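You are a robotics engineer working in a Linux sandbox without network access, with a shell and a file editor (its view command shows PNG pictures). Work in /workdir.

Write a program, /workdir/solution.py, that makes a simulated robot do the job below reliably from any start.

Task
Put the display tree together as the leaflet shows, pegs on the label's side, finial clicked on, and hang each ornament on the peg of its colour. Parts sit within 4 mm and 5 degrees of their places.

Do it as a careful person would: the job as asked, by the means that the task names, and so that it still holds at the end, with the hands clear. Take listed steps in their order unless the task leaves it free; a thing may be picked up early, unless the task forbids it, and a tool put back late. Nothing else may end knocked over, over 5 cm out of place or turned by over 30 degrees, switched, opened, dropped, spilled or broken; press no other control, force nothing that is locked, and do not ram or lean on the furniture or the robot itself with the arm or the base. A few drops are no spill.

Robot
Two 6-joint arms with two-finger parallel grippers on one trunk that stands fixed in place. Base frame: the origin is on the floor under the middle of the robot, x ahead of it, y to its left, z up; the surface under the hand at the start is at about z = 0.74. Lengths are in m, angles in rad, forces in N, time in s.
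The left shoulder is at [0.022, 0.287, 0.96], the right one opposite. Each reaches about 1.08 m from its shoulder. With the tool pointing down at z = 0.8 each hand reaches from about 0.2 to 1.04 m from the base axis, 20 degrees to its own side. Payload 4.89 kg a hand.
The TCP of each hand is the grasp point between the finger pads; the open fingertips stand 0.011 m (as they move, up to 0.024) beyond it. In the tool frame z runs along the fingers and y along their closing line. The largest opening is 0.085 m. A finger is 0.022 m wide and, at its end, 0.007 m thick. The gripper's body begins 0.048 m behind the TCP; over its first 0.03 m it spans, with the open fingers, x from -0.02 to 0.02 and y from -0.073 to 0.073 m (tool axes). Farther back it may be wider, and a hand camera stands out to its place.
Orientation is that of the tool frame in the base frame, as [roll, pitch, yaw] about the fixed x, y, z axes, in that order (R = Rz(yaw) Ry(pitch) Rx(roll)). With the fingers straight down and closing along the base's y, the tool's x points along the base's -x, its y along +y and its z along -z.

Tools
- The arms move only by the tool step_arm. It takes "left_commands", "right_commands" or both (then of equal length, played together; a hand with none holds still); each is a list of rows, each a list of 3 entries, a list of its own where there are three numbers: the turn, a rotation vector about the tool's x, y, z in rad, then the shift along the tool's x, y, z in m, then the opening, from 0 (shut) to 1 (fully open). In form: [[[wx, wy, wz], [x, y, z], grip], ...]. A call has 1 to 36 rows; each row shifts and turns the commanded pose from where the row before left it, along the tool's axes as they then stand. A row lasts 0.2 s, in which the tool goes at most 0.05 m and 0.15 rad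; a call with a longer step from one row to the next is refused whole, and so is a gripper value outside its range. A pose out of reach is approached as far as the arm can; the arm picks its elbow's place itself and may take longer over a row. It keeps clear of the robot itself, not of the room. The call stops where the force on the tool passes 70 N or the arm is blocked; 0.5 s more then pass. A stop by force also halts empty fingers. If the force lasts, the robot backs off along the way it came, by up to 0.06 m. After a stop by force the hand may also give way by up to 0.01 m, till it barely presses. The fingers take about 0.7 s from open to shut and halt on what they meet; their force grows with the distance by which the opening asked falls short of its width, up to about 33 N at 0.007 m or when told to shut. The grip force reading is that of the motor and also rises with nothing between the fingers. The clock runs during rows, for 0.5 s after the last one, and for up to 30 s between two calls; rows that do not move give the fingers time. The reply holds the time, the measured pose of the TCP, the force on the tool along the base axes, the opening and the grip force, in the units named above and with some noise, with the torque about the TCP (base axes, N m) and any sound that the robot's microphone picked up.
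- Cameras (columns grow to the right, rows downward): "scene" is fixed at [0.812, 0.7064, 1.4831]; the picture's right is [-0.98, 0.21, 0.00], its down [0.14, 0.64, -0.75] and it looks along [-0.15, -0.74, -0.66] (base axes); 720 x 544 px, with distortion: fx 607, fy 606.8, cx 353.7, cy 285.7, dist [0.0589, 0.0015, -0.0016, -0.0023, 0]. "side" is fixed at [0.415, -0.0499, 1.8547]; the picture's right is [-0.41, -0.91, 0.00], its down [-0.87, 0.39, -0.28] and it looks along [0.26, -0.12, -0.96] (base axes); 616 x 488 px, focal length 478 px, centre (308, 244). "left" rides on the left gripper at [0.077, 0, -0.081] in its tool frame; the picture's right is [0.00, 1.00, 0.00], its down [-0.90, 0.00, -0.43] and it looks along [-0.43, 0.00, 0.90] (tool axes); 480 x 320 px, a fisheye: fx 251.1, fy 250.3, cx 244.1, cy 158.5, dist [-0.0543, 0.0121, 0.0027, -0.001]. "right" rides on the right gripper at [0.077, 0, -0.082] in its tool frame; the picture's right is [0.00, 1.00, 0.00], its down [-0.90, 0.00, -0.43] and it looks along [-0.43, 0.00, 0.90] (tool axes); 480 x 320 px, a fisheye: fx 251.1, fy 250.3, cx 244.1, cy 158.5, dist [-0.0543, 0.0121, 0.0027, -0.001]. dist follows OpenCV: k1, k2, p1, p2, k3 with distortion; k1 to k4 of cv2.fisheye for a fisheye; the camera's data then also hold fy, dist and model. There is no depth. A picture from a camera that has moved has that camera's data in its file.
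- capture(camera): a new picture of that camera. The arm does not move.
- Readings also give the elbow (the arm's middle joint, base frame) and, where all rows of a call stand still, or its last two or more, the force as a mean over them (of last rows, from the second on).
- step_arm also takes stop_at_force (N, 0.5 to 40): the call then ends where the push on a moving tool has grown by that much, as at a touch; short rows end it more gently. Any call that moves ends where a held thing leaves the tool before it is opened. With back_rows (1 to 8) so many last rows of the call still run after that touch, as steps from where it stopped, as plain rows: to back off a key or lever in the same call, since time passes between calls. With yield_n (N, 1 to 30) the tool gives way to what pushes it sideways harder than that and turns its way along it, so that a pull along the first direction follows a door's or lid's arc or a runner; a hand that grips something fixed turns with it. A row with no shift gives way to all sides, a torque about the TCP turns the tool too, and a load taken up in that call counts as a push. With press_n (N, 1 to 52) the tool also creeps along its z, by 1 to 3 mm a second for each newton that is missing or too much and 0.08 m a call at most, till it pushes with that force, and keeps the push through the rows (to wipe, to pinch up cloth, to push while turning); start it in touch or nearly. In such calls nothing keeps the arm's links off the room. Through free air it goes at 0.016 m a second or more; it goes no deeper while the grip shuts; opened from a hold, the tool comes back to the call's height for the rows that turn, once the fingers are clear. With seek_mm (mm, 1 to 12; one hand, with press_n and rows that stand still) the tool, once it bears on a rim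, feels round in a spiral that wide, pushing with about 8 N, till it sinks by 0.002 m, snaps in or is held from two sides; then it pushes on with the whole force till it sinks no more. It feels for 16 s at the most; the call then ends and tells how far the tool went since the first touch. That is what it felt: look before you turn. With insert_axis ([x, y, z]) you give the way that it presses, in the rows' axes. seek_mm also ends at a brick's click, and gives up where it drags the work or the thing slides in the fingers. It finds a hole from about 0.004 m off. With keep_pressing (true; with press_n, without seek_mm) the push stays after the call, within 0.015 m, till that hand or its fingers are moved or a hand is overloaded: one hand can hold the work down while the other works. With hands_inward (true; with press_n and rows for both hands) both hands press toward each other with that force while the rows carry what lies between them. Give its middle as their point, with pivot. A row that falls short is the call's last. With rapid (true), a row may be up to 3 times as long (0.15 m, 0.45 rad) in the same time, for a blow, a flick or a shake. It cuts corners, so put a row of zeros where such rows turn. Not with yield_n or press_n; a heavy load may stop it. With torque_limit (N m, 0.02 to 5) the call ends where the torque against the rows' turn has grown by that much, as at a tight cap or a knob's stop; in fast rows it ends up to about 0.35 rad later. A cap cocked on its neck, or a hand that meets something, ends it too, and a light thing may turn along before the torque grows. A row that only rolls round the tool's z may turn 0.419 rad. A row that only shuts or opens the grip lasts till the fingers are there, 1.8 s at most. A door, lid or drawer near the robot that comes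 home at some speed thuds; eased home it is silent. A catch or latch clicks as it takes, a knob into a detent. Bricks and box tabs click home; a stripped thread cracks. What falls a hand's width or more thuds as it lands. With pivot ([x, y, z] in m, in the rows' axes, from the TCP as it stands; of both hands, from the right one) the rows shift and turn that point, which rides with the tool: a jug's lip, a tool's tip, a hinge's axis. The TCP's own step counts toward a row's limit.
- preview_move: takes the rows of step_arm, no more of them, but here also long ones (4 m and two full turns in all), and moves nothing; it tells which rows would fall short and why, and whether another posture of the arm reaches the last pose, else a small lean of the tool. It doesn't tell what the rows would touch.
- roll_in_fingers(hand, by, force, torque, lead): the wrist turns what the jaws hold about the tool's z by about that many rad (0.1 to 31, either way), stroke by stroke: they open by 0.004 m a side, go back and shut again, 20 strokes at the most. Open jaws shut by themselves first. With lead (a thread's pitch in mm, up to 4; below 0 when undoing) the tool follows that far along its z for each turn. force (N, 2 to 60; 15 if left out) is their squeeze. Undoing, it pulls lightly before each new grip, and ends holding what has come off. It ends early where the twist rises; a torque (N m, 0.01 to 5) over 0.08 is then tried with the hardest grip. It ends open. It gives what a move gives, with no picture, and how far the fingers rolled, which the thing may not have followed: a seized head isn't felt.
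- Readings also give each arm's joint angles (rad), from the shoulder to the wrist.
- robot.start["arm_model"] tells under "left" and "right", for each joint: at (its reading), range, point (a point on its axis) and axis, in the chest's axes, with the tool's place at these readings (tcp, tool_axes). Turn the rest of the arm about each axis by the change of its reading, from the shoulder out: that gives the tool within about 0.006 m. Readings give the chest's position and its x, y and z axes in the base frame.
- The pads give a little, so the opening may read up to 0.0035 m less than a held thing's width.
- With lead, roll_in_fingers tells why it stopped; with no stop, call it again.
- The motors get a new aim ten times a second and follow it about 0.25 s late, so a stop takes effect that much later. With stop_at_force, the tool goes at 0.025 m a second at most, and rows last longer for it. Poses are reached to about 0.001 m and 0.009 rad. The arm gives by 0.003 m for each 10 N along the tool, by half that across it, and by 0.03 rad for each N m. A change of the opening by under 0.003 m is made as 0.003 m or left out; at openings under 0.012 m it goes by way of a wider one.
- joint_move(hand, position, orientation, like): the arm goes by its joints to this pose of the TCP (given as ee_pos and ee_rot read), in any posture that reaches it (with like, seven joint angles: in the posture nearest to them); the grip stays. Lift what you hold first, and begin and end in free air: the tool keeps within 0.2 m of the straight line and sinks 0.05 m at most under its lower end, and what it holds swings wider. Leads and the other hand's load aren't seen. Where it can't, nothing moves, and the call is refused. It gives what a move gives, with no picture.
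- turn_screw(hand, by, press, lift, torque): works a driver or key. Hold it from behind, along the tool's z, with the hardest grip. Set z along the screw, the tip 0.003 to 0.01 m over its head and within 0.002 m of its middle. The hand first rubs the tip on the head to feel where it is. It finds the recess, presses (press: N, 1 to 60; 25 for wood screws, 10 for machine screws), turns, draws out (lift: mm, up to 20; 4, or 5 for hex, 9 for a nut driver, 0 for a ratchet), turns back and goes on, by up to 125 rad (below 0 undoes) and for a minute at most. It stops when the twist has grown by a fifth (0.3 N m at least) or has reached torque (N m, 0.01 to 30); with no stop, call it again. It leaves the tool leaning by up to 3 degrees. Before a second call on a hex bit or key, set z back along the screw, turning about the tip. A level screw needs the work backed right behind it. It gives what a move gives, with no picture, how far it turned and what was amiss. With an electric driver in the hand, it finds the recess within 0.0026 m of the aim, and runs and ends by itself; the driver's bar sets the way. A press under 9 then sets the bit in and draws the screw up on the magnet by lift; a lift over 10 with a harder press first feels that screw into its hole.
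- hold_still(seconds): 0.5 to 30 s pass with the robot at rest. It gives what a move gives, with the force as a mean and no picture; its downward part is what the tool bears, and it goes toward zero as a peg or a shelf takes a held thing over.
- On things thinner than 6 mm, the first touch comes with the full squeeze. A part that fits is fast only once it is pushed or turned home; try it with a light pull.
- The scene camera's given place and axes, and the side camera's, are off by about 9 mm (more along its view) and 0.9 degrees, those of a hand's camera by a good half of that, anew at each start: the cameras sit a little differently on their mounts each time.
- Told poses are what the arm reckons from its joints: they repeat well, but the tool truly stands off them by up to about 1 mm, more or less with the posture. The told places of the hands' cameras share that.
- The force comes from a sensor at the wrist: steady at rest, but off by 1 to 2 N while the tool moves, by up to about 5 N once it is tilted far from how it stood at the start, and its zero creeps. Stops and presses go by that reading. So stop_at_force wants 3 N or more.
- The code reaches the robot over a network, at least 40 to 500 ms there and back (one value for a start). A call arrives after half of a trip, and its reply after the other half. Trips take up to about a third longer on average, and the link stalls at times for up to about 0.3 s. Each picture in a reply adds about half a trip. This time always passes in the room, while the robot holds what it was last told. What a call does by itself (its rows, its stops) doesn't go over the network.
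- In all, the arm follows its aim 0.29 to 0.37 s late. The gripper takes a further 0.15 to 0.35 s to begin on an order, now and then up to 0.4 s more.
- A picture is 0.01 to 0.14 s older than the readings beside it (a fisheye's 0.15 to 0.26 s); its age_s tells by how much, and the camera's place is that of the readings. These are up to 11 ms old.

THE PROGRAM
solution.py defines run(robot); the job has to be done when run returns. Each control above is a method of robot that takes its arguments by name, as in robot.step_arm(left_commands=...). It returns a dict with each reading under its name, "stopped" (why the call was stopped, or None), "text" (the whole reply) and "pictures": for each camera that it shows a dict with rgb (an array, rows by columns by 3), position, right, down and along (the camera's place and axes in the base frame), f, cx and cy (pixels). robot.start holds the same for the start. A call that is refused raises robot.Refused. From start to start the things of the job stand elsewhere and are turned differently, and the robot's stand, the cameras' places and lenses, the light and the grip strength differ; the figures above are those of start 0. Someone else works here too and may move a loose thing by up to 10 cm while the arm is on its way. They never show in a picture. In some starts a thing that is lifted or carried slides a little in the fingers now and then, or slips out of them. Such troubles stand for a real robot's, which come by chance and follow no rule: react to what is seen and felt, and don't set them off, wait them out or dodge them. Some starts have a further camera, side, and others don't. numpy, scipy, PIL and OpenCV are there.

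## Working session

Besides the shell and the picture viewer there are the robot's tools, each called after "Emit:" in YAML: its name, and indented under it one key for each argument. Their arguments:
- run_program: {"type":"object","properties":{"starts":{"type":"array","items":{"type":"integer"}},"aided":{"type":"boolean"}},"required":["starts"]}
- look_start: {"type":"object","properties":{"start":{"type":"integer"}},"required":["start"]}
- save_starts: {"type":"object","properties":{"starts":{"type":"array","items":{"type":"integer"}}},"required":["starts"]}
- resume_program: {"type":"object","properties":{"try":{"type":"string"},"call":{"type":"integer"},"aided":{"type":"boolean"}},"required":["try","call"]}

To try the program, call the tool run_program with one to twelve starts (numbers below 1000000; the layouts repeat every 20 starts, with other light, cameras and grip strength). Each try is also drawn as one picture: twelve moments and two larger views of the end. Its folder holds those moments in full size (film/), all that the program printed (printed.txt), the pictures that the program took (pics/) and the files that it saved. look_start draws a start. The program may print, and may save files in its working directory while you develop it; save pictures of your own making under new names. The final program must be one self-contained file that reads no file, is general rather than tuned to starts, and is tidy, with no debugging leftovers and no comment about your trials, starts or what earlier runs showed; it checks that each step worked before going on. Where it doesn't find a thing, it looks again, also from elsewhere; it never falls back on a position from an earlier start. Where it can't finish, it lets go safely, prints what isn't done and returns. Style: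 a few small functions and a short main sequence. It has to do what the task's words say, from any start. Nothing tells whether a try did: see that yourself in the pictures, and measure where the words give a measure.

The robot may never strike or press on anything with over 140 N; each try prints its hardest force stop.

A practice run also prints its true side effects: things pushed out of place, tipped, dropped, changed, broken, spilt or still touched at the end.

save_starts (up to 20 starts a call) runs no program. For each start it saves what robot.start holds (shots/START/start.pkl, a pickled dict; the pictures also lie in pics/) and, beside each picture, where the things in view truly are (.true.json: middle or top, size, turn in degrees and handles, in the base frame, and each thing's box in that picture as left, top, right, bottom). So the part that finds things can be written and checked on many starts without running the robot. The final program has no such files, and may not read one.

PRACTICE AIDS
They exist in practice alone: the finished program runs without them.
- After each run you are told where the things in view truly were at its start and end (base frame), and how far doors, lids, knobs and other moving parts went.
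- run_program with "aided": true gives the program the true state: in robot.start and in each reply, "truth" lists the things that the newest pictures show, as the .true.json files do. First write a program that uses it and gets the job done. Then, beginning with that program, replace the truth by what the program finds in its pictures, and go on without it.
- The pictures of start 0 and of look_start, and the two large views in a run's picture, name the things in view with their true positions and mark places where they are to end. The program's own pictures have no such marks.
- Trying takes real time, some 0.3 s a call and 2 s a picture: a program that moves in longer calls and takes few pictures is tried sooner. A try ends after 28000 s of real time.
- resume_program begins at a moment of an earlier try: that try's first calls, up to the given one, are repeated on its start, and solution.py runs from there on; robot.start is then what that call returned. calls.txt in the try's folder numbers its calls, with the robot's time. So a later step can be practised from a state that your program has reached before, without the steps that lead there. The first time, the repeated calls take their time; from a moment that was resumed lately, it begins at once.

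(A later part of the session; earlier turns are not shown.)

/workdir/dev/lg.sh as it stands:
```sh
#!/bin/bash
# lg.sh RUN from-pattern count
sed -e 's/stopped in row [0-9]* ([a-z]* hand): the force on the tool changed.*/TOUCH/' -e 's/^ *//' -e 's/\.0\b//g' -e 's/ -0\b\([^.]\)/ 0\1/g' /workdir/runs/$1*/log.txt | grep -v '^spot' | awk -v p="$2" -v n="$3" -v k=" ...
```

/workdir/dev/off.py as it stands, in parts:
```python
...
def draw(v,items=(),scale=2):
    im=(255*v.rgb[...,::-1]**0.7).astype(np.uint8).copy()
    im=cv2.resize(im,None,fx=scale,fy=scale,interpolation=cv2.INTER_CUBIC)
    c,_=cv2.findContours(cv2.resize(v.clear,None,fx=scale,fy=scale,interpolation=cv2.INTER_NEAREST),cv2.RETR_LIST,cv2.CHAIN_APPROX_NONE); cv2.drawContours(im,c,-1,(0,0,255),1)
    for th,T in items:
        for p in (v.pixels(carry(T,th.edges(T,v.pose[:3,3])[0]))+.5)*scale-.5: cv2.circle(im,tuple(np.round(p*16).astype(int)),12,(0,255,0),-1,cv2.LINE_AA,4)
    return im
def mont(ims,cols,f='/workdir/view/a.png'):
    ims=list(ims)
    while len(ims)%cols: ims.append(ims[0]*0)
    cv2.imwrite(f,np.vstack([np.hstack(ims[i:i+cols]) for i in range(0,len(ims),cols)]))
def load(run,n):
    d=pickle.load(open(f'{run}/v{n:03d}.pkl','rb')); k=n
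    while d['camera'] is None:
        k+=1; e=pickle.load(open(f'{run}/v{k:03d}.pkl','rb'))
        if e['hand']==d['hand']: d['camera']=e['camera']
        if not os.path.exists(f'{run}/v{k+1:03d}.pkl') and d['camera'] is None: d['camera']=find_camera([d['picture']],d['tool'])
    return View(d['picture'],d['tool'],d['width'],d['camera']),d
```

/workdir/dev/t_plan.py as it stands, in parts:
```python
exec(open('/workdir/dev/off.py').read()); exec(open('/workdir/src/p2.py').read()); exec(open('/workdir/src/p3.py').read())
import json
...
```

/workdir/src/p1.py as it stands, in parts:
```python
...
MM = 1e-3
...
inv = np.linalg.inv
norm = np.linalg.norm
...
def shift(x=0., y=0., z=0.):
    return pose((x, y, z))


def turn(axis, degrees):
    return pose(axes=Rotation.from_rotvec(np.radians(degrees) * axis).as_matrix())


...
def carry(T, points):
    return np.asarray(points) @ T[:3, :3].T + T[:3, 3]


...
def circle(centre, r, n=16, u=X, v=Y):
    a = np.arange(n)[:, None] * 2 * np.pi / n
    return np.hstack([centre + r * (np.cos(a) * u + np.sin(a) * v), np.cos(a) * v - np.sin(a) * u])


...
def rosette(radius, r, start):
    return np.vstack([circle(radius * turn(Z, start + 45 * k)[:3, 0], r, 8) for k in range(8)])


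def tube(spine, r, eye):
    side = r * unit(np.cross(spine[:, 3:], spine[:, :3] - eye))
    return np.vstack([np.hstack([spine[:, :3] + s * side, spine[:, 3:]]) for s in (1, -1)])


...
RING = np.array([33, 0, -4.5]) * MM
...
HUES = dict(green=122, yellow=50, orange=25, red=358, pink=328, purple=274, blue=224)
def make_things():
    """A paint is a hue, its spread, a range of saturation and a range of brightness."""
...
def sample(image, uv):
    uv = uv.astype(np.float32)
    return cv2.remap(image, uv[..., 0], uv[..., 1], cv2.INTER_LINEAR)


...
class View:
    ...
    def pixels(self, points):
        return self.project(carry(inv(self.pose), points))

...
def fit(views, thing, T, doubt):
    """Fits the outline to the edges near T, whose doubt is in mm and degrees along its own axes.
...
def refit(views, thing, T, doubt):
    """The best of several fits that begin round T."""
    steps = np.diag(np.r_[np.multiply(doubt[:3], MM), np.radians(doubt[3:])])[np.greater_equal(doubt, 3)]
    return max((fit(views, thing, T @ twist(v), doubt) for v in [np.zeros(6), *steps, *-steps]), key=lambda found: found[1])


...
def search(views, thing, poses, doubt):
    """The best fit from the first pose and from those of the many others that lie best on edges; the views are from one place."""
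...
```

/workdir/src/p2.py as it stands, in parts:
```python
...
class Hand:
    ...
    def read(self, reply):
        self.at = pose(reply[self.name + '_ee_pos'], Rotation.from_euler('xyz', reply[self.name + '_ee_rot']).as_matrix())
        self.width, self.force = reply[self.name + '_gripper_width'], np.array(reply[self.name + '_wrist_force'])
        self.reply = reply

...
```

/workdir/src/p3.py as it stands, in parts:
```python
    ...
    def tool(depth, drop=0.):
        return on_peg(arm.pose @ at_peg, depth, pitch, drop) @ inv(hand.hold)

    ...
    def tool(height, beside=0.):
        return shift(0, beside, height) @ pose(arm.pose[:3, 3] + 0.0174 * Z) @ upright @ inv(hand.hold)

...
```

```bash
cd /workdir; cat dev/show.py dev/off.py; python3 dev/show.py 020_start22 3 4 46:170,110,130,110 47:170,110,130,110 49:170,110,130,110 50:170,110,130,110 61:170,110,130,110 62:170,110,130,110
```

```text
exec(open('/workdir/dev/off.py').read())
run=glob.glob('/workdir/runs/'+sys.argv[1]+'*')[0]; cols,scale=int(sys.argv[2]),float(sys.argv[3]); th=make_things()
F=pickle.load(open(run+'/fits.pkl','rb')); ims=[]
for a in sys.argv[4:]:
    a,*crop=a.split(':'); bare=a.endswith('b'); n=int(a.rstrip('b')); v,d=load(run,n)
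    items=[] if bare else list({f[1]:(th[f[1]],f[3]) for f in F if f[0]==n and f[1] in th}.values())
    im=draw(v,items,scale)
    if crop: x,y,w,h=[int(int(c)*scale) for c in crop[0].split(',')]; im=im[y:y+h,x:x+w].copy()
    cv2.putText(im,str(n),(4,14),0,.5,(0,255,255)); ims.append(im)
mont(ims,cols)
import sys,pickle,time,glob,os
exec(open('/workdir/src/p1.py').read())
def view(f,camera):
    r=pickle.load(open(f,'rb')); return View(list(r['pictures'].values())[0],r['tool'],r['width'],camera)
def fmt(T): return f"{np.round(T[:3,3]*1e3,1)} {np.round(Rotation.from_matrix(T[:3,:3]).as_euler('ZYX',degrees=True),1)}"
def true_pose(T,name):
    key={'foot':'tree foot','mast':'stepped mast','long arm':'long peg arm','short arm':'short peg arm','finial':'gold finial'}.get(name,name if 'tray' in name or name=='leaflet' else name+' ornament')
    t=T[key]; P=shift(*t['centre'])@turn(Z,t['yaw'])
    if name=='foot': return P@shift(z=.015)
    if name=='leaflet': return P@shift(0,-.096,-.133)
    if name=='mast': return P@shift(-.0065)
    if 'arm' in name: return P@shift(0,.0155,.008)
    if name=='finial': return P@shift(z=.0017)
    if 'tray' in name: return P@shift(z=.0045)
    return P@turn(Z,90)@shift(-.0095,0,.0045)
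def draw(v,items=(),scale=2):
    im=(255*v.rgb[...,::-1]**0.7).astype(np.uint8).copy()
    im=cv2.resize(im,None,fx=scale,fy=scale,interpolation=cv2.INTER_CUBIC)
    c,_=cv2.findContours(cv2.resize(v.clear,None,fx=scale,fy=scale,interpolation=cv2.INTER_NEAREST),cv2.RETR_LIST,cv2.CHAIN_APPROX_NONE); cv2.drawContours(im,c,-1,(0,0,255),1)
    for th,T in items:
        for p in (v.pixels(carry(T,th.edges(T,v.pose[:3,3])[0]))+.5)*scale-.5: cv2.circle(im,tuple(np.round(p*16).astype(int)),12,(0,255,0),-1,cv2.LINE_AA,4)
    return im
def mont(ims,cols,f='/workdir/view/a.png'):
    ims=list(ims)
    while len(ims)%cols: ims.append(ims[0]*0)
    cv2.imwrite(f,np.vstack([np.hstack(ims[i:i+cols]) for i in range(0,len(ims),cols)]))
def load(run,n):
    d=pickle.load(open(f'{run}/v{n:03d}.pkl','rb')); k=n
    while d['camera'] is None:
        k+=1; e=pickle.load(open(f'{run}/v{k:03d}.pkl','rb'))
        if e['hand']==d['hand']: d['camera']=e['camera']
        if not os.path.exists(f'{run}/v{k+1:03d}.pkl') and d['camera'] is None: d['camera']=find_camera([d['picture']],d['tool'])
    return View(d['picture'],d['tool'],d['width'],d['camera']),d
```

View /workdir/view/a.png

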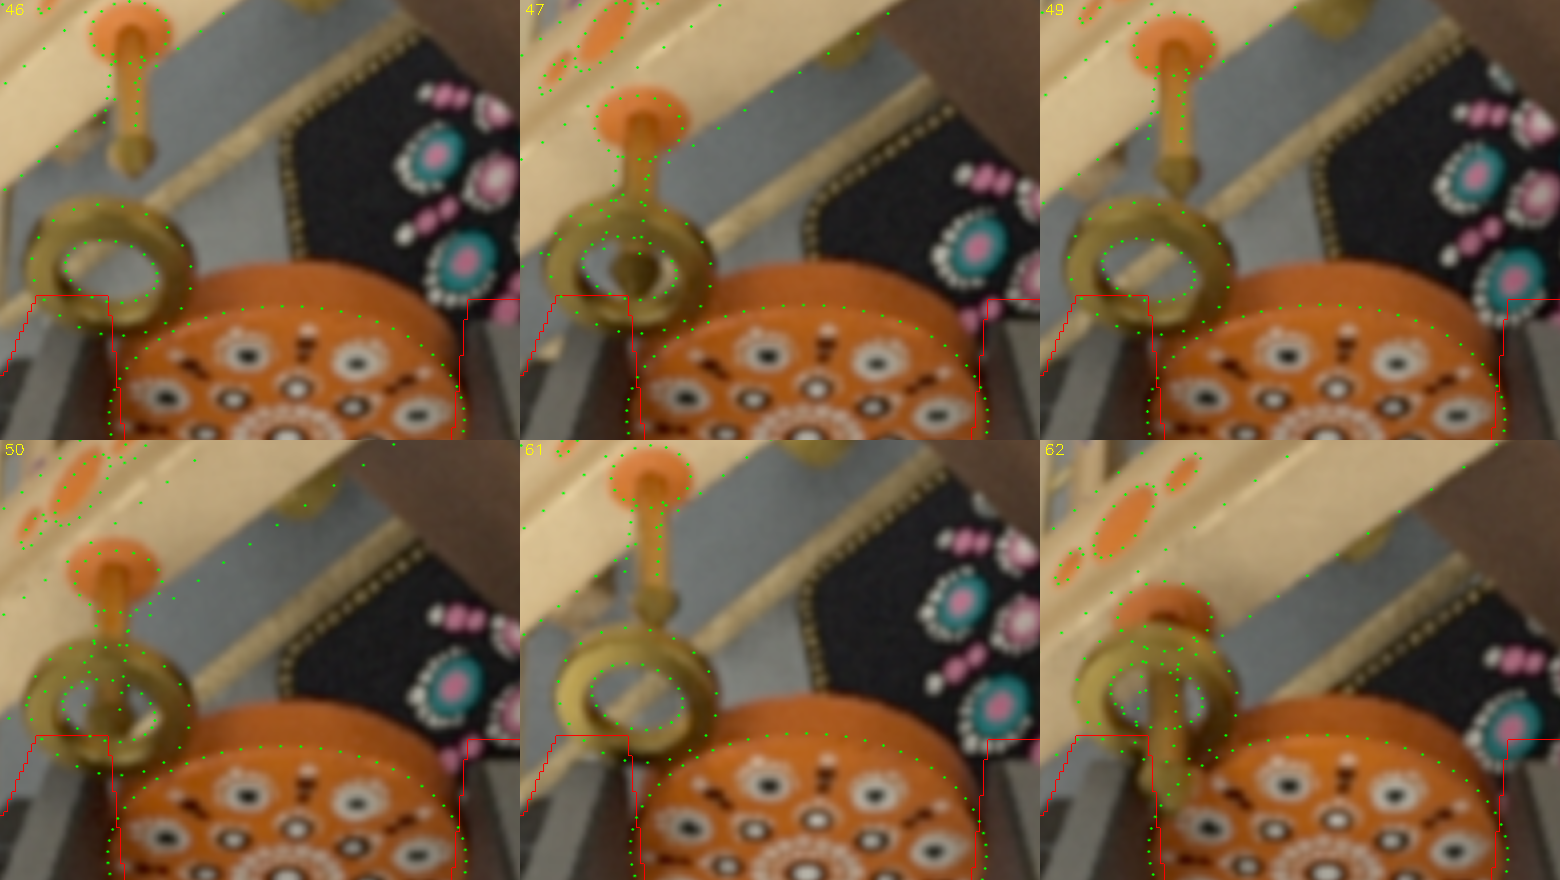

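```bash
cd /workdir; python3 -c "
import pickle
d=pickle.load(open('runs/020_start22/v047.pkl','rb'))
for k in ('orange ornament','long peg arm','stepped mast'): print(d['truth'][k])
"; dev/lg.sh 020_start22 "== hang red" 36; dev/lg.sh 020_start21 "== hang pink" 36
```

```text
{'name': 'orange ornament', 'centre': [0.723, -0.079, 0.846], 'size': [0.048, 0.067, 0.009], 'yaw': 2.0, 'tilt': 78, 'foot_top_z': [0.811, 0.881]}
{'name': 'long peg arm', 'centre': [0.763, -0.045, 0.862], 'size': [0.3, 0.059, 0.016], 'yaw': -1.0, 'tilt': 2, 'foot_top_z': [0.849, 0.875]}
{'name': 'stepped mast', 'centre': [0.763, -0.03, 0.86], 'size': [0.02, 0.02, 0.223], 'yaw': -179.0, 'tilt': 3, 'foot_top_z': [0.748, 0.972]}
== hang red
515 r [550.6 -353.5 1050.1|-179.9 -0.2 -179.9] off (0.3 0.9 -0.1|0.1 0.2 -0.1) F [0.2, -0.6, 0.6] w 84.7 roll -8
fit v65 red [550.5 -354.4 752.7|1.7 0 0] moved (-0.4 0 0.7|0 0 1.7) q 0.85 TRUE [0.56, -0.355, 0.749] yaw -90 tilt 0 z [0.745, 0.754]
fit v65 pink [656 -447.1 752.4|-50.6 0 0] moved (-0.6 -0.1 0.4|0 0 -0.6) q 0.76 TRUE [0.661, -0.456, 0.75] yaw -147 tilt 2 z [0.745, 0.756]
fit v65 purple [551.8 -434.8 752.2|2 0 0] moved (-0.7 -0.2 0.2|-0 0 2) q 0.67 TRUE [0.561, -0.434, 0.749] yaw -86 tilt 0 z [0.745, 0.754]
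fit v65 blue [553.1 -194.5 751.7|9.2 0 0] moved (1.4 -1.4 -0.3|-0 0 -0.8) q 0.51 TRUE [0.56, -0.195, 0.749] yaw -91 tilt 0 z [0.745, 0.754]
526 r [559.6 -351.6 828.2|11.8 11.9 -179.9] off (0.1 -0.9 -0.4|0.1 0 -0.1) F [0.3, -1.8, 0.2] w 58.1 roll 163
fit v66 red [550 -355.3 752.4|0.1 -0.3 -0.6] moved (-0.5 -1 -0.3|-0.6 -0.3 -1.5) q 0.85 TRUE [0.56, -0.355, 0.749] yaw -90 tilt 0 z [0.745, 0.754]
529 r [558.8 -352.7 783|10.1 11.9 179.4] off (-0.2 -0.9 -0.4|0 -0.1 -0.1) F [0.7, -1.5, 1.1] w 58.1 roll 164
fit v67 red [549.6 -355.2 752.3|0.3 -0.4 -0.2] moved (-0.4 0.2 -0.2|0.4 0 0.2) q 0.75 TRUE [0.56, -0.355, 0.749] yaw -90 tilt 0 z [0.745, 0.754]
531 r [558.3 -352.9 767.7|10.2 11.7 179.8] off (-0.4 -0.6 -0.2|0.1 0 0.1) F [0.1, -1.3, 0.8] w 58.1 roll 164
534 r [558.3 -352.9 768.1|10.2 11.7 179.9] off  F [0.5, -1.3, 0.3] w 47.9 roll 164
535 r [558.4 -352.7 807.8|10.2 11.7 179.9] off (-0.3 -0.8 -0.3|0.2 0 0.1) F [0.3, -1.4, -0.3] w 47.9 roll 164
543 r [630.9 -121.2 855.5|105.8 -67.1 164.8] off (1 -0.6 0.1|0 0 0.1) F [1.4, -1.8, -0.1] w 47.9 roll 70
fit v68 red [631.1 -103.8 842.7|81.8 -74.5 7.9] moved (-0.3 0.5 -4.2|-1 5.2 1.7) q 0.60 TRUE [0.631, -0.101, 0.857] yaw 1 tilt 78 z [0.823, 0.891]
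fit v68 long arm [763.6 -33.1 869.8|-0.4 3.3 -1.4] moved (0.1 1 0.7|-1.4 -0.6 -0.5) q 0.77 TRUE [0.763, -0.049, 0.862] yaw 0 tilt 4 z [0.844, 0.88]
544 r [631.2 -114.6 854.4|105.5 -71 165.1] off (0.3 -1.2 0.6|-0 0 0) F [0.7, -1.6, -0.8] w 47.9 roll 67
546 r [632.9 -115.4 854.4|105.5 -71 165.1] off (-0.1 0.5 -0.1|-0 0 0) F [0.2, -1.5, -0.7] w 47.9 roll 67
549 r [632 -90.7 852|105.6 -71 165] off (0.4 -0.4 -0.4|-0 0 0) F [0.2, -3.4, -0.4] w 47.9 roll 74
fit v69 red [632.3 -76.4 846|79.4 -81.5 11.1] moved (4.7 0 4.9|0.6 -3.2 1.8) q 0.77 TRUE [0.633, -0.071, 0.854] yaw 1 tilt 82 z [0.82, 0.889]
fit v69 long arm [761.8 -30.1 869.7|-5.2 0.4 -2.8] moved (-1.8 2.9 -0.2|-1.2 -2.7 -4.9) q 0.74 TRUE [0.76, -0.046, 0.862] yaw -5 tilt 2 z [0.85, 0.873]
!! the ring is beside its peg
551 r [624.2 -107 846.2|100 -66.4 165] off (0.2 -0.4 0.4|-0.1 0.1 0.1) F [0.8, -0.8, -0.5] w 47.9 roll 88
fit v70 long arm [760.3 -32.8 869.3|-4.3 -0.4 -2.2] moved (-1.2 -2.8 -0.6|0.6 -0.9 0.8) q 0.74 TRUE [0.759, -0.049, 0.861] yaw -4 tilt 0 z [0.852, 0.87]
fit v71 red [626 -93.2 838.9|83.9 -77.1 0.8] moved (-0.1 0 -0.2|-0.1 0.1 0.2) q 0.71 TRUE [0.627, -0.087, 0.847] yaw -5 tilt 77 z [0.813, 0.881]
fit v71 long arm [760.2 -33.1 869.4|-4.3 -0.5 -2.1] moved (-0.1 -0.3 0.1|0.1 0 -0) q 0.75 TRUE [0.759, -0.049, 0.861] yaw -4 tilt 0 z [0.852, 0.87]
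552 r [624.8 -101.9 842.1|103 -66.8 162.8] off (0.5 -0.4 0.4|-0 0.1 -0.1) F [0.3, -1.3, -0.5] w 47.9 roll 87
554 r [625.8 -102.5 841.8|102.9 -66.9 162.9] off (-0.1 0.5 0.1|0 0.2 0) F [0.7, -0.9, -0.5] w 47.9 roll 86
557 r [627.4 -77.5 838.5|103 -66.9 162.9] off (-0.1 0.2 0.3|0.1 0.2 0) F [0.4, -1.3, 0.3] w 47.9 roll 93
fit v72 red [629.1 -63.4 831.2|86.8 -77.8 -1.1] moved (-0.2 -0.1 -0.2|-0.1 0.1 -0.2) q 0.63 TRUE [0.629, -0.058, 0.84] yaw -4 tilt 78 z [0.806, 0.873]
fit v72 long arm [760.4 -33 869.5|-4.1 -0.3 -2.1] moved (0.2 0.1 0.1|-0 0.2 0.2) q 0.67 TRUE [0.759, -0.049, 0.861] yaw -4 tilt 0 z [0.852, 0.87]
559 r [626.7 -78.4 836.6|103.4 -66.8 162.9] off (0.4 -0.6 0.1|0.2 0 -0.1) F [0.2, -1.4, -0.4] w 47.9 roll 92
562 r [627.9 -78.8 836.7|103.4 -66.8 162.9] off  F [0.4, -1.3, 0.2] w 63.9 roll 92
563 r [620.9 -152.3 866.9|103.4 -66.9 163] off (0.4 0.5 0|0.3 0.1 0) F [0.7, -1, -0.3] w 63.9 roll 71
573 r [762.6 -79.4 972.9|-88.9 10 180] off (-0.2 -0.4 0.6|-0 0 0.1) F [-0.2, -0.6, 0.2] w 84.7 roll -78
577 r [763.4 -134.7 933.3|-88.5 40 -180] off (-0.4 0 0.6|-0.2 0 -0.2) F [0.5, -0.8, 0.5] w 84.7 roll -92
== hang pink
673 l [419.8 339.6 1083.2|-179.9 -0.4 179.7] off (0.2 -0.4 -3.2|-0.3 0.4 -0.1) F [1.1, -0.5, 0.9] w 44.5 roll -8
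674 l [419.9 339.6 1080.2|-179.9 0.2 -179.9] off (0.1 -0.4 -0.2|0.1 -0.2 -0.1) F [0.6, -0.3, 1.3] w 44.5 roll -9
678 r [754.4 -395.3 1050.3|180 -0.1 -179.9] off (0.8 0.6 -0.3|0.1 0.1 0) F [-0.2, -0.7, -0.2] w 85.3 roll -9
fit v68 pink [754.3 -399.9 752.6|-13.3 0 0] moved (-0.9 -0.3 0.6|0 0 -3.3) q 0.81 TRUE [0.766, -0.403, 0.744] yaw -105 tilt 0 z [0.74, 0.749]
686 r [753.4 -400.1 829.3|-23.3 0 179.9] off (-0.8 0.5 -1.3|-0.1 0 0) F [0, -0.9, -0.3] w 58.5 roll -166
fit v69 pink [757.4 -401.6 748.2|-14.3 0.1 0.1] moved (3.4 -1 -4.4|0.1 0.2 -1) q 0.89 TRUE [0.766, -0.403, 0.744] yaw -105 tilt 0 z [0.74, 0.749]
690 r [757 -401.4 779.1|-24.3 0.1 179.9] off (-0.5 -0.1 -0.5|-0.2 0.1 0) F [0, -0.3, 0.5] w 58.5 roll -165
fit v70 pink [756.9 -401.1 747.6|-14.4 -0.1 0.2] moved (-0.5 0.4 -0.7|0.1 -0.2 -0.1) q 0.83 TRUE [0.766, -0.403, 0.744] yaw -105 tilt 0 z [0.74, 0.749]
692 r [756.2 -400.6 763.9|-24.3 0.1 179.9] off (-0.9 -0.3 -0.9|-0.3 -0.1 -0.1) F [0.4, -0.1, -0.2] w 58.5 roll -165
694 r [756 -400.6 764.1|-24.3 -0.2 -179.9] off  F [0, 0, -0.5] w 47.6 roll -165
695 r [755.8 -400.7 803.4|-24.3 -0.2 -179.9] off (-1.2 0 -0.4|-0.1 0.2 -0.1) F [-0.2, 0.1, -0.4] w 47.6 roll -165
708 r [799.5 -117.6 930.3|67.9 -67.3 -156.3] off (0.6 0.2 -0.7|-0.2 -0.2 -0.2) F [-3, -0.1, 0.6] w 47.6 roll 78
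fit v71 pink [798.4 -99.6 922.3|92.5 -64.5 1.3] moved (-1.1 0.1 -4.3|0.6 4.8 -0.8) q 0.64 TRUE [0.798, -0.095, 0.933] yaw 4 tilt 69 z [0.9, 0.966]
fit v71 short arm [707.2 -27.7 958.7|3.6 -0.1 1] moved (-0.1 1.2 0.1|-0.5 0 0) q 0.68 TRUE [0.708, -0.044, 0.951] yaw 4 tilt 0 z [0.943, 0.959]
710 r [798 -110.2 932|63.5 -71.5 -152.1] off (1.1 -0.6 0.1|-0.3 0 0.1) F [-2.4, -0.3, 0.4] w 47.6 roll 75
711 r [798.1 -110.3 931.1|63.5 -71.5 -152.1] off (0.2 -0.3 0.2|-0.3 0 0.1) F [-2.2, -0.7, 0.3] w 47.6 roll 75
714 r [796.8 -85.9 928.9|63.5 -71.5 -152.1] off (-0.2 0 -0.2|-0.3 0 0.1) F [-3, -0.7, 0.2] w 47.6 roll 81
fit v72 pink [796.1 -69.7 925|94.4 -72.2 -1.5] moved (1.6 -0.1 3.2|-0.3 -3.3 0.2) q 0.71 TRUE [0.796, -0.064, 0.933] yaw 3 tilt 73 z [0.9, 0.967]
fit v72 short arm [704.8 -27.9 958.9|8.9 -0.7 0.6] moved (-2.3 0 0.2|-0.4 -0.6 5.4) q 0.68 TRUE [0.707, -0.044, 0.951] yaw 9 tilt 1 z [0.942, 0.96]
!! the ring is beside its peg
716 r [805.1 -109.2 931|73.9 -68.5 -157] off (-0.6 0.3 0.3|0.1 0.3 0.2) F [-3.3, -0.4, 1.3] w 47.6 roll 67
fit v73 short arm [706.8 -27.7 958.7|9.1 -0.1 0.4] moved (2 -0.2 -0.2|-0.1 0.6 0.2) q 0.69 TRUE [0.71, -0.044, 0.951] yaw 9 tilt 0 z [0.943, 0.959]
fit v74 pink [802.8 -93.4 926.2|102.2 -69.1 -3.3] moved (-0 0 0|0 -0.3 0.6) q 0.66 TRUE [0.802, -0.087, 0.934] yaw 9 tilt 70 z [0.901, 0.968]
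fit v74 short arm [707 -28 958.8|9.1 -0.1 0.4] moved (0.2 -0.3 0.2|-0.1 0 0) q 0.70 TRUE [0.71, -0.044, 0.951] yaw 9 tilt 0 z [0.943, 0.959]
718 r [805.4 -99.2 929.6|72 -67.4 -155] off (-0.6 0.1 0.4|0 0.1 0.1) F [-2.8, -0.7, 1.1] w 47.6 roll 69
719 r [805.6 -99.3 930.6|72.1 -67.4 -155] off (0.3 0.1 -0.1|0.1 0.1 0.1) F [-2.5, -0.2, 0.1] w 47.6 roll 69
723 r [801.5 -74.6 928.6|72.1 -67.4 -155] off (0.4 -0.1 0|0.1 0.1 0.1) F [-2.2, -0.5, 0.4] w 47.6 roll 74
fit v75 pink [799.5 -59.3 923.9|100.9 -69.2 -1.4] moved (0.2 -0.3 0.5|0.2 -0.8 0.6) q 0.62 TRUE [0.798, -0.053, 0.932] yaw 9 tilt 69 z [0.898, 0.965]
fit v75 short arm [706.9 -27.6 958.3|10.1 0 0.5] moved (-0.1 0.4 -0.5|0.2 0.1 1) q 0.69 TRUE [0.71, -0.044, 0.951] yaw 10 tilt 0 z [0.943, 0.959]
725 r [801.1 -72 924.1|72.6 -66.3 -155.1] off (-0 -0.5 0.5|-0.2 -0.2 0) F [-2.6, 0.1, 0.4] w 47.6 roll 74
728 r [801.1 -72.1 924.1|72.6 -66.3 -155.1] off  F [-2.8, 0.1, 0.6] w 64.3 roll 74
729 r [813.6 -145.6 953.1|72.6 -66.3 -155.1] off (0.2 -0.5 0.5|-0.2 -0.2 0) F [-2.9, -0.6, 0.1] w 64.3 roll 63
737 r [708.2 -81.8 1070.5|-86.5 9.9 -180] off (-0.3 -0.4 0.2|0.1 0.1 0.3) F [-0.8, -0.1, -0.1] w 85.3 roll -80
740 r [711.6 -140.5 1025.8|-86.2 39.7 179.9] off (-0.3 0 0.2|-0.1 0.3 0) F [-1.2, -0.2, 0.8] w 85.3 roll -96
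fit v77 short arm [707.3 -29.6 958|9.8 0.5 -0.5] moved (0.3 -2 -0.3|-0.6 0.5 6) q 0.67 TRUE [0.71, -0.044, 0.951] yaw 10 tilt 0 z [0.942, 0.96]
```

```bash
cd /workdir; cat > dev/t_face.py <<'E'
exec(open('/workdir/dev/off.py').read())
th=make_things(); ims=[]
for run in ('runs/020_start20','runs/020_start21'):
    F=pickle.load(open(run+'/fits.pkl','rb')); done=set()
    for n,name,T,P,q,doubt in F:
        if name in HUES and tuple(doubt[:3])==(2,2,2) and name not in done:
            done.add(name); v,d=load(run,n)
            g=np.dstack([*(np.mgrid[:300,:300][::-1]-150)*0.25*MM*np.array([1,-1])[:,None,None],np.zeros((300,300))])
            ims.append((255*sample(v.rgb,v.pixels(carry(P,g+[.006,0,0])))[...,::-1]**.7).astype(np.uint8))
mont(ims,5)
E
python3 dev/t_face.py
```

```text
(no output)
```

View /workdir/view/a.png

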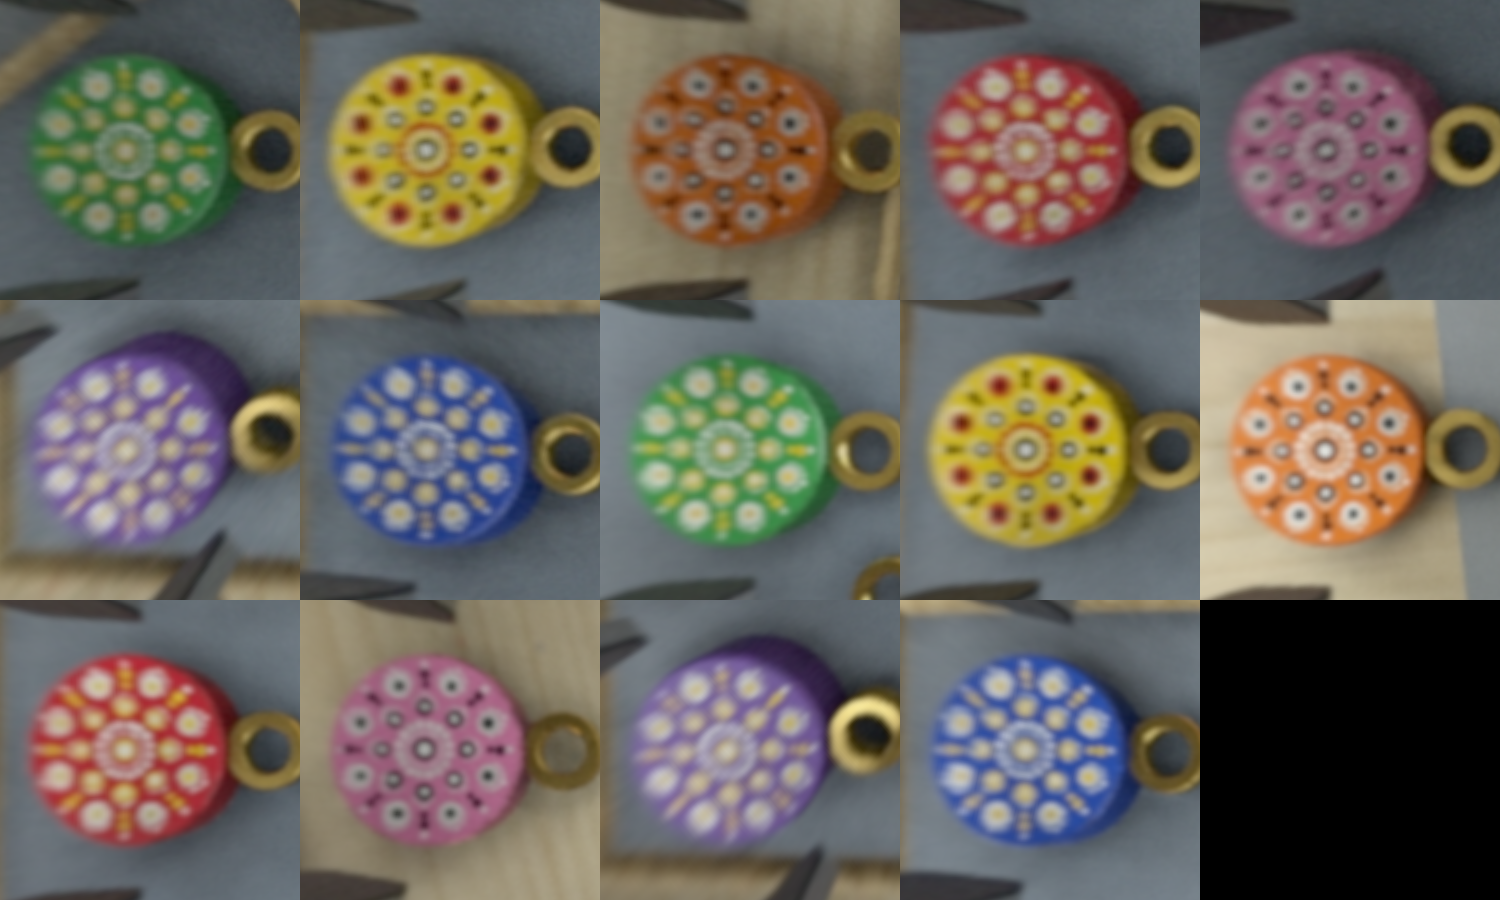

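```bash
cd /workdir; cat > dev/t_ring.py <<'E'
exec(open('/workdir/dev/off.py').read())
exec(open('/workdir/src/p2.py').read())
SLIDES = np.array([shift(x * MM, 0, z * MM + 0.01) @ turn(Y, a) @ shift(z=-0.01)
                   for x, z, a in sorted(itertools.product(np.arange(-18, 19, 1.5), repeat=3), key=norm)])
th=make_things()
def model(R=17.5,r=3.1,small=2.2,back=True):
    def f(eye):
        b=circle(-9*Z,24,64); n=b[:,:2]/24
        vis=(n@eye[:2]-24)/norm(eye)>0.25
        return np.vstack([ornament_outline0(eye), rosette(R,r,22.5)]+[rosette(R*0.615,small,0)]*(small>0)+[b[vis]]*back)
    return f
def ornament_outline0(eye): return np.vstack([circle(0 * X, 24, 64), tube(circle(RING / MM, 7.85, 20), 2.1, eye)])
data=[]
for run in sorted(glob.glob('runs/020_*')):
    F=pickle.load(open(run+'/fits.pkl','rb'))
    for i,(n,name,T,P,q,doubt) in enumerate(F):
        if name in HUES and P[2,3]>.8 and F[i+1][0]==n:
            v,d=load(run,n); t=d['truth'].get(name+' ornament'); a=d['truth'].get(F[i+1][1].replace(' ',' peg '))
            if t and a: data.append((run[-2:],n,name,v,T,P,t,F[i+1][3],a))
def ringerr(P,t):
    y,k=np.radians([t['yaw'],t['tilt']]); up=np.array([-np.sin(y)*np.cos(k),np.cos(y)*np.cos(k),np.sin(k)])
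    return np.r_[(carry(P,RING)-np.array(t['centre'])-.0235*up)*1e3, np.degrees(np.arccos(P[2,2]))-t['tilt']]
np.set_printoptions(precision=1,suppress=True,linewidth=200)
for label,m in [('old',ornament_outline0),('new',model()),('no small',model(small=0)),('no back',model(back=False))]:
    E=[];Q=[]
    for r,n,name,v,T,P,t,A,a in data:
        o=th[name]; o.outline=m; tool=load('runs/020_start'+r,n)[1]['tool']
        Pn,q=search([v],o,tool@SLIDES@inv(tool)@T,(2,2,2,2,2,2)); E.append(ringerr(Pn,t)); Q.append(q)
    E=np.array(E); rs=np.array([d[0] for d in data]); print(label,'q %.2f min %.2f'%(np.mean(Q),min(Q)))
    for r in sorted(set(rs)): print('  ',r,'mean',E[rs==r].mean(0),'sd',E[rs==r].std(0),'max',np.abs(E[rs==r]-E[rs==r].mean(0)).max(0))
EA=np.array([(carry(A,[0,-.0155,-.008])-a['centre'])*1e3 for *_,A,a in data])
for r in sorted(set(rs)): print('arm',r,EA[rs==r].mean(0),EA[rs==r].std(0))
E
python3 dev/t_ring.py
```

```text
old q 0.67 min 0.52
   20 mean [ 1.4  2.2 -2.8 -1.3] sd [1.5 1.9 2.2 1.3] max [4.2 4.6 4.6 3.1]
   21 mean [ 0.7  1.6 -1.  -0.8] sd [0.9 1.3 1.3 1.3] max [1.8 3.6 3.8 3.7]
   22 mean [ 0.   1.9 -1.6 -1.2] sd [1.2 1.6 1.7 1.3] max [2.8 3.4 5.1 3. ]
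new q 0.69 min 0.56
   20 mean [ 1.   1.  -2.2 -0.3] sd [1.1 0.8 1.2 0.8] max [2.2 1.6 3.1 2.2]
   21 mean [ 0.8  0.5 -0.7  0.4] sd [0.8 1.1 1.4 0.9] max [1.6 2.  2.7 1.9]
   22 mean [ 0.4  0.9 -1.3 -0.4] sd [0.8 1.  1.1 0.7] max [3.  2.4 2.5 1.9]
no small q 0.62 min 0.47
   20 mean [ 1.2  2.1 -3.3 -1. ] sd [1.3 1.8 2.  1.5] max [2.6 3.2 3.5 2.9]
   21 mean [ 0.8  0.7 -0.8  0.4] sd [0.9 1.3 1.3 1.1] max [2.  2.5 2.4 1.8]
   22 mean [ 0.5  1.4 -1.5 -0.9] sd [1.  1.1 1.4 0.9] max [3.4 2.5 3.3 2. ]
no back q 0.71 min 0.58
   20 mean [ 0.9  0.9 -1.9 -0.3] sd [1.1 1.4 1.9 1. ] max [2.1 2.7 3.7 2. ]
   21 mean [0.8 0.2 0.1 0.4] sd [0.8 1.3 1.5 1.1] max [1.4 3.1 4.2 2.8]
   22 mean [ 0.5  0.2 -0.3 -0.2] sd [0.8 1.  1.3 0.8] max [1.3 2.3 3.  1.8]
arm 20 [-0.1  0.9 -1.4] [0.4 0.5 0.7]
arm 21 [ 0.   0.7 -0.2] [0.3 0.6 0.5]
arm 22 [-0.   0.4 -0.1] [0.4 1.2 0.8]
```

```bash
cd /workdir; cat > dev/t_ring2.py <<'E'
exec(open('/workdir/dev/t_ring.py').read().split("for label,m")[0])
m=model(); out=[]
for r,n,name,v,T,P,t,A,a in data:
    o=th[name]; o.outline=m; tool=load('runs/020_start'+r,n)[1]['tool']
    Pn,q=search([v],o,tool@SLIDES@inv(tool)@T,(2,2,2,2,2,2)); e=ringerr(Pn,t); ea=(carry(A,[0,-.0155,-.008])-a['centre'])*1e3
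    out.append((r,n,name,e,q,v,Pn,ea))
for r,n,name,e,q,v,Pn,ea in out: print(r,n,name,e,'%.2f'%q,ea[2].round(1),end=' | ')
ims=[]
for r,n,name,e,q,v,Pn,ea in sorted(out,key=lambda o:o[3][2]-o[7][2])[:4]+sorted(out,key=lambda o:o[3][2]-o[7][2])[-2:]:
    im=draw(v,[(th[name],Pn)],3.5)[int(130*3.5):int(260*3.5),int(170*3.5):int(320*3.5)].copy(); cv2.putText(im,f'{r} {n} {e}',(4,14),0,.5,(0,255,255)); ims.append(im)
mont(ims,3)
E
python3 dev/t_ring2.py
```

```text
20 32 green [ 0.2 -0.4 -1.4  1.9] 0.67 -2.5 | 20 33 green [-1.2  2.1 -3.9 -1.5] 0.67 -1.8 | 20 39 yellow [ 1.   0.8 -1.9 -0.4] 0.58 -2.3 | 20 40 yellow [ 1.8  1.  -2.4 -0.6] 0.56 -1.2 | 20 46 orange [ 1.2 -0.6 -0.5  0.7] 0.68 -0.9 | 20 47 orange [ 0.1  1.1 -2.4 -0.2] 0.65 -1.4 | 20 53 red [ 3.   0.1 -0.6  0.1] 0.69 -0.8 | 20 54 red [ 0.9  1.4 -2.3  0.1] 0.70 -0.6 | 20 67 pink [ 0.5  0.6 -1.7 -0.2] 0.72 -2.5 | 20 68 pink [-0.2  1.2 -2.5 -0.6] 0.71 -2.0 | 20 74 purple [ 3.2  2.6 -5.4 -1.4] 0.70 -0.9 | 20 75 purple [ 1.7  1.5 -2.  -0.6] 0.76 -1.5 | 20 81 blue [ 1.1  1.6 -2.3 -0.9] 0.74 -0.7 | 20 82 blue [ 0.9  1.4 -1.9 -0.4] 0.72 -0.1 | 21 36 green [ 0.2  0.4 -0.5  0.3] 0.66 -0.7 | 21 37 green [ 0.1  0.8 -1.1  0.5] 0.68 -0.6 | 21 43 yellow [ 2.3 -0.7  0.9  1.8] 0.60 -0.6 | 21 44 yellow [ 1.7  1.9 -1.2 -1.4] 0.59 -0.4 | 21 50 orange [ 0.7  2.6 -3.4 -1.6] 0.58 0.0 | 21 51 orange [ 1.8 -0.7  0.8  1. ] 0.62 -0.5 | 21 57 red [ 2.   1.7 -2.8  0.3] 0.69 0.8 | 21 58 red [ 1.2  2.  -2.5  0. ] 0.64 0.6 | 21 71 pink [ 0.4 -1.   1.   1.2] 0.66 -0.6 | 21 72 pink [-0.3 -0.3  1.   1.2] 0.70 -0.3 | 21 74 pink [-0.3 -1.   1.2  1.2] 0.68 -0.3 | 21 75 pink [ 0.2  0.4 -0.7  1.2] 0.68 -0.8 | 21 81 purple [ 0.7  1.9 -1.4 -0.4] 0.69 -0.2 | 21 82 purple [ 0.1  0.6 -1.2 -0.3] 0.75 -0.0 | 21 88 blue [ 0.4 -0.3  0.1  0.6] 0.66 0.4 | 21 89 blue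 [ 1.   0.4 -1.   0.4] 0.69 0.8 | 22 32 green [-0.2  0.5 -1.3  0.4] 0.71 -1.6 | 22 33 green [ 0.3  1.  -1.6 -0.4] 0.70 -1.4 | 22 39 yellow [ 0.4 -0.  -0.7  0.5] 0.66 -0.0 | 22 40 yellow [ 0.6  0.1 -0.6 -0.2] 0.68 0.3 | 22 46 orange [-0.2  2.  -2.  -1.2] 0.75 -0.1 | 22 47 orange [ 0.3  1.  -1.3 -0.3] 0.70 -0.1 | 22 49 orange [-0.5  2.3 -2.9 -1.2] 0.70 -0.0 | 22 50 orange [ 0.5  1.2 -2.4 -1.2] 0.73 -1.2 | 22 52 orange [ 0.9  1.5 -1.6 -1.3] 0.71 0.0 | 22 53 orange [ 0.5  1.1 -1.5 -0.8] 0.72 -1.0 | 22 55 orange [ 1.   0.8 -1.1 -0.4] 0.72 0.4 | 22 56 orange [-0.1  1.6 -1.8 -0.9] 0.71 -1.0 | 22 61 orange [ 1.3  0.2 -0.4 -0.1] 0.69 0.2 | 22 62 orange [-0.5  2.3 -2.8 -1.2] 0.70 -0.4 | 22 68 red [ 0.4 -0.7 -0.2  0.4] 0.65 0.2 | 22 69 red [ 0.1  0.   1.2 -1.2] 0.67 0.5 | 22 71 red [-0.8 -1.5  1.   1.5] 0.69 1.0 | 22 72 red [ 0.3  0.8 -2.   0.5] 0.68 1.0 | 22 85 pink [ 0.3  0.4 -0.3  0.3] 0.80 -1.4 | 22 86 pink [-0.4  1.2 -1.8 -1.1] 0.76 -0.9 | 22 95 purple [ 3.4  1.8 -3.6 -0.9] 0.72 0.2 | 22 96 purple [ 1.4  0.6 -0.6 -0.3] 0.78 0.5 | 22 102 blue [ 0.7  2.5 -2.7 -1.2] 0.71 0.9 | 22 103 blue [ 1.1 -0.  -0.7  0.1] 0.72 1.1 | 
```

View /workdir/view/a.png

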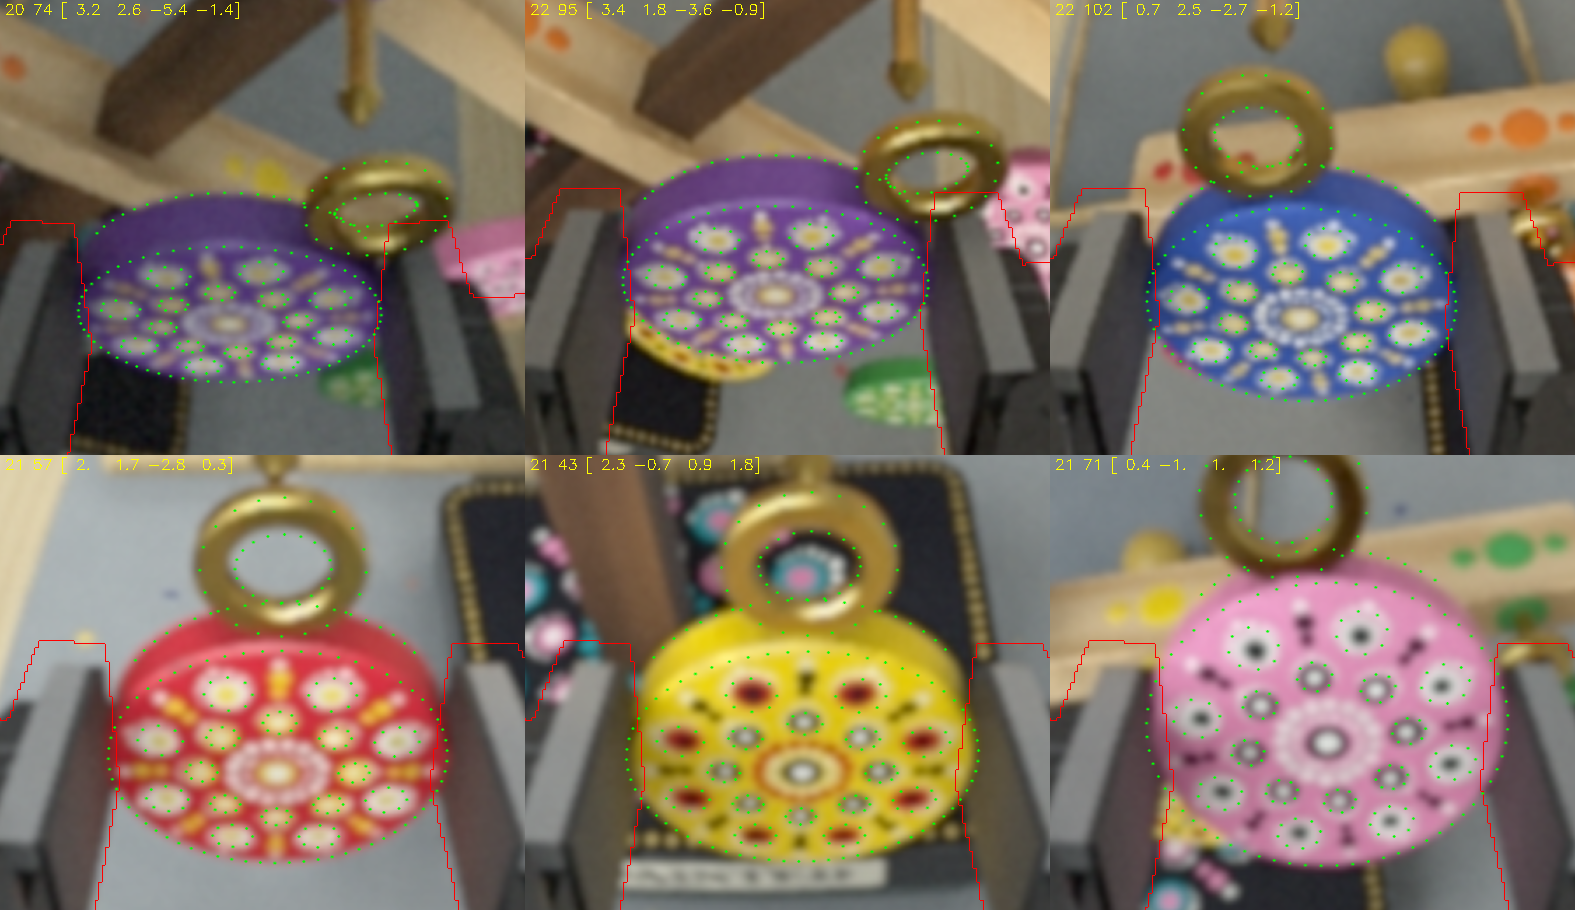

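```bash
cd /workdir; cat > dev/t_ring3.py <<'E'
exec(open('/workdir/dev/t_ring.py').read().split("for label,m")[0])
m=model()
for r,n,name,v,T,P,t,A,a in data:
    if (r,n) not in (('20',74),('22',95),('22',102),('21',57),('21',71)): continue
    o=th[name]; o.outline=m; tool=load('runs/020_start'+r,n)[1]['tool']
    Pn,q=search([v],o,tool@SLIDES@inv(tool)@T,(2,2,2,2,2,2)); print(r,n,name,'prior',ringerr(T,t))
    for S in (Pn,T):
        s=''
        for k in range(5):
            s+=f'{ringerr(S,t)[2]:.1f} ({q:.2f}) '; S,q=fit([v],o,S,(2,)*6)
        print('   ',s)
E
python3 dev/t_ring3.py
```

```text
20 74 purple prior [ 2.4 -1.5 -2.8 -0.6]
    -5.4 (0.70) -3.9 (0.70) -3.2 (0.71) -2.8 (0.70) -2.6 (0.72) 
    -2.8 (0.70) -3.3 (0.38) -3.6 (0.40) -3.8 (0.39) -4.1 (0.39) 
21 57 red prior [ 2.  -0.3 -0.8  0.6]
    -2.8 (0.69) -2.3 (0.66) -2.2 (0.65) -2.1 (0.67) -2.1 (0.65) 
    -0.8 (0.65) -1.5 (0.64) -1.8 (0.64) -2.0 (0.64) -2.0 (0.65) 
21 71 pink prior [ 0.1 -0.8 -0.8  0.3]
    1.0 (0.66) 0.9 (0.67) 0.9 (0.64) 0.9 (0.66) 0.8 (0.65) 
    -0.8 (0.65) -1.0 (0.64) -1.3 (0.63) -1.5 (0.65) -1.4 (0.63) 
22 95 purple prior [ 2.2 -3.1 -0.8  1.6]
    -3.6 (0.72) -3.4 (0.71) -3.3 (0.71) -3.2 (0.71) -3.1 (0.70) 
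    -0.8 (0.71) -0.2 (0.42) 0.0 (0.44) 0.1 (0.43) 0.2 (0.43) 
22 102 blue prior [ 1.5  1.1  0.7 -0.6]
    -2.7 (0.71) -2.5 (0.70) -2.4 (0.71) -2.3 (0.71) -2.2 (0.70) 
    0.7 (0.72) -0.3 (0.69) -0.7 (0.70) -1.0 (0.70) -1.2 (0.70) 
```

```bash
cd /workdir; cat > dev/t_ring4.py <<'E'
exec(open('/workdir/dev/t_ring.py').read().split("data=[]")[0])
np.set_printoptions(precision=1,suppress=True,linewidth=200)
data=[]
for run in sorted(glob.glob('runs/020_*')):
    F=pickle.load(open(run+'/fits.pkl','rb'))
    for i,(n,name,T,P,q,doubt) in enumerate(F):
        if name in HUES and P[2,3]<.8 and tuple(doubt[:3])==(2,2,2):
            v,d=load(run,n); t=d['truth'].get(name+' ornament')
            if t['tilt']==0: data.append((run[-2:],name,load(run,n-1)[0],v,F[i-1][2],t))
for label,m in [('old',ornament_outline0),('new',model()),('R17.3',model(R=17.3)),('R17.7',model(R=17.7)),('r2.8',model(r=2.8,small=2))]:
    E=[]
    for r,name,v0,v1,T,t in data:
        o=th[name]; o.outline=m
        A,q0=refit([v0],o,T,(4,4,4,3,3,4)); B,q1=refit([v1],o,A,(2,2,2,1.5,1.5,2)); C,q2=fit([v0,v1],o,B,(2,2,2,1.5,1.5,2))
        E.append([(carry(P,RING)[2]-t['foot_top_z'][0]-.0045)*1e3 for P in (A,B,C)]+[100*q0,100*q1,100*q2])
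    E=np.array(E); rs=np.array([d[0] for d in data]); print(label)
    for r in sorted(set(rs)): print('  ',r,'mean',E[rs==r].mean(0),'sd',E[rs==r].std(0)[:3],'max',np.abs(E[rs==r]-E[rs==r].mean(0)).max(0)[:3])
E
python3 dev/t_ring4.py
```

```text
old
   20 mean [-1.3 -1.8 -1.6 83.8 70.1 73.5] sd [0.5 0.3 0.3] max [0.6 0.4 0.5]
   21 mean [-1.3 -1.4 -1.1 86.1 72.3 76.3] sd [0.5 0.2 0.4] max [0.8 0.3 0.6]
   22 mean [-1.2 -1.3 -0.9 82.9 61.6 69.2] sd [0.6 0.4 0.4] max [0.9 0.7 0.8]
new
   20 mean [-1.1 -1.8 -1.6 81.4 74.  75.2] sd [0.4 0.2 0.4] max [0.7 0.2 0.8]
   21 mean [-0.8 -1.1 -0.1 78.3 70.  71.1] sd [0.7 0.2 0.5] max [1.  0.4 0.9]
   22 mean [-0.9 -1.  -0.6 80.1 60.8 69.1] sd [0.9 0.7 0.5] max [2.  1.5 0.9]
R17.3
   20 mean [-1.4 -1.8 -1.7 79.4 72.1 73.4] sd [0.9 0.5 0.5] max [1.5 0.8 0.8]
   21 mean [-1.  -1.1 -0.3 76.7 69.6 69.3] sd [0.9 0.5 0.6] max [1.3 0.8 0.9]
   22 mean [-0.8 -0.9 -0.6 79.5 58.6 67.1] sd [0.6 0.5 0.6] max [1.1 0.9 0.8]
R17.7
   20 mean [-1.  -1.7 -1.7 81.9 74.5 76.1] sd [0.5 0.3 0.6] max [0.9 0.5 0.9]
   21 mean [-1.  -1.2 -0.1 79.9 70.2 72. ] sd [0.7 0.3 0.5] max [1.3 0.7 1. ]
   22 mean [-1.3 -1.3 -0.7 80.8 61.5 69.8] sd [0.2 0.3 0.5] max [0.3 0.5 0.8]
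r2.8
   20 mean [-1.1 -1.8 -1.7 78.7 72.1 73.1] sd [0.7 0.4 0.6] max [1.2 0.7 0.9]
   21 mean [-0.6 -0.9 -0.2 75.7 66.2 68. ] sd [0.7 0.6 0.4] max [1.1 1.1 0.8]
   22 mean [-0.6 -1.1 -0.7 79.3 60.  68.6] sd [0.4 0.2 0.4] max [0.7 0.5 0.7]
```

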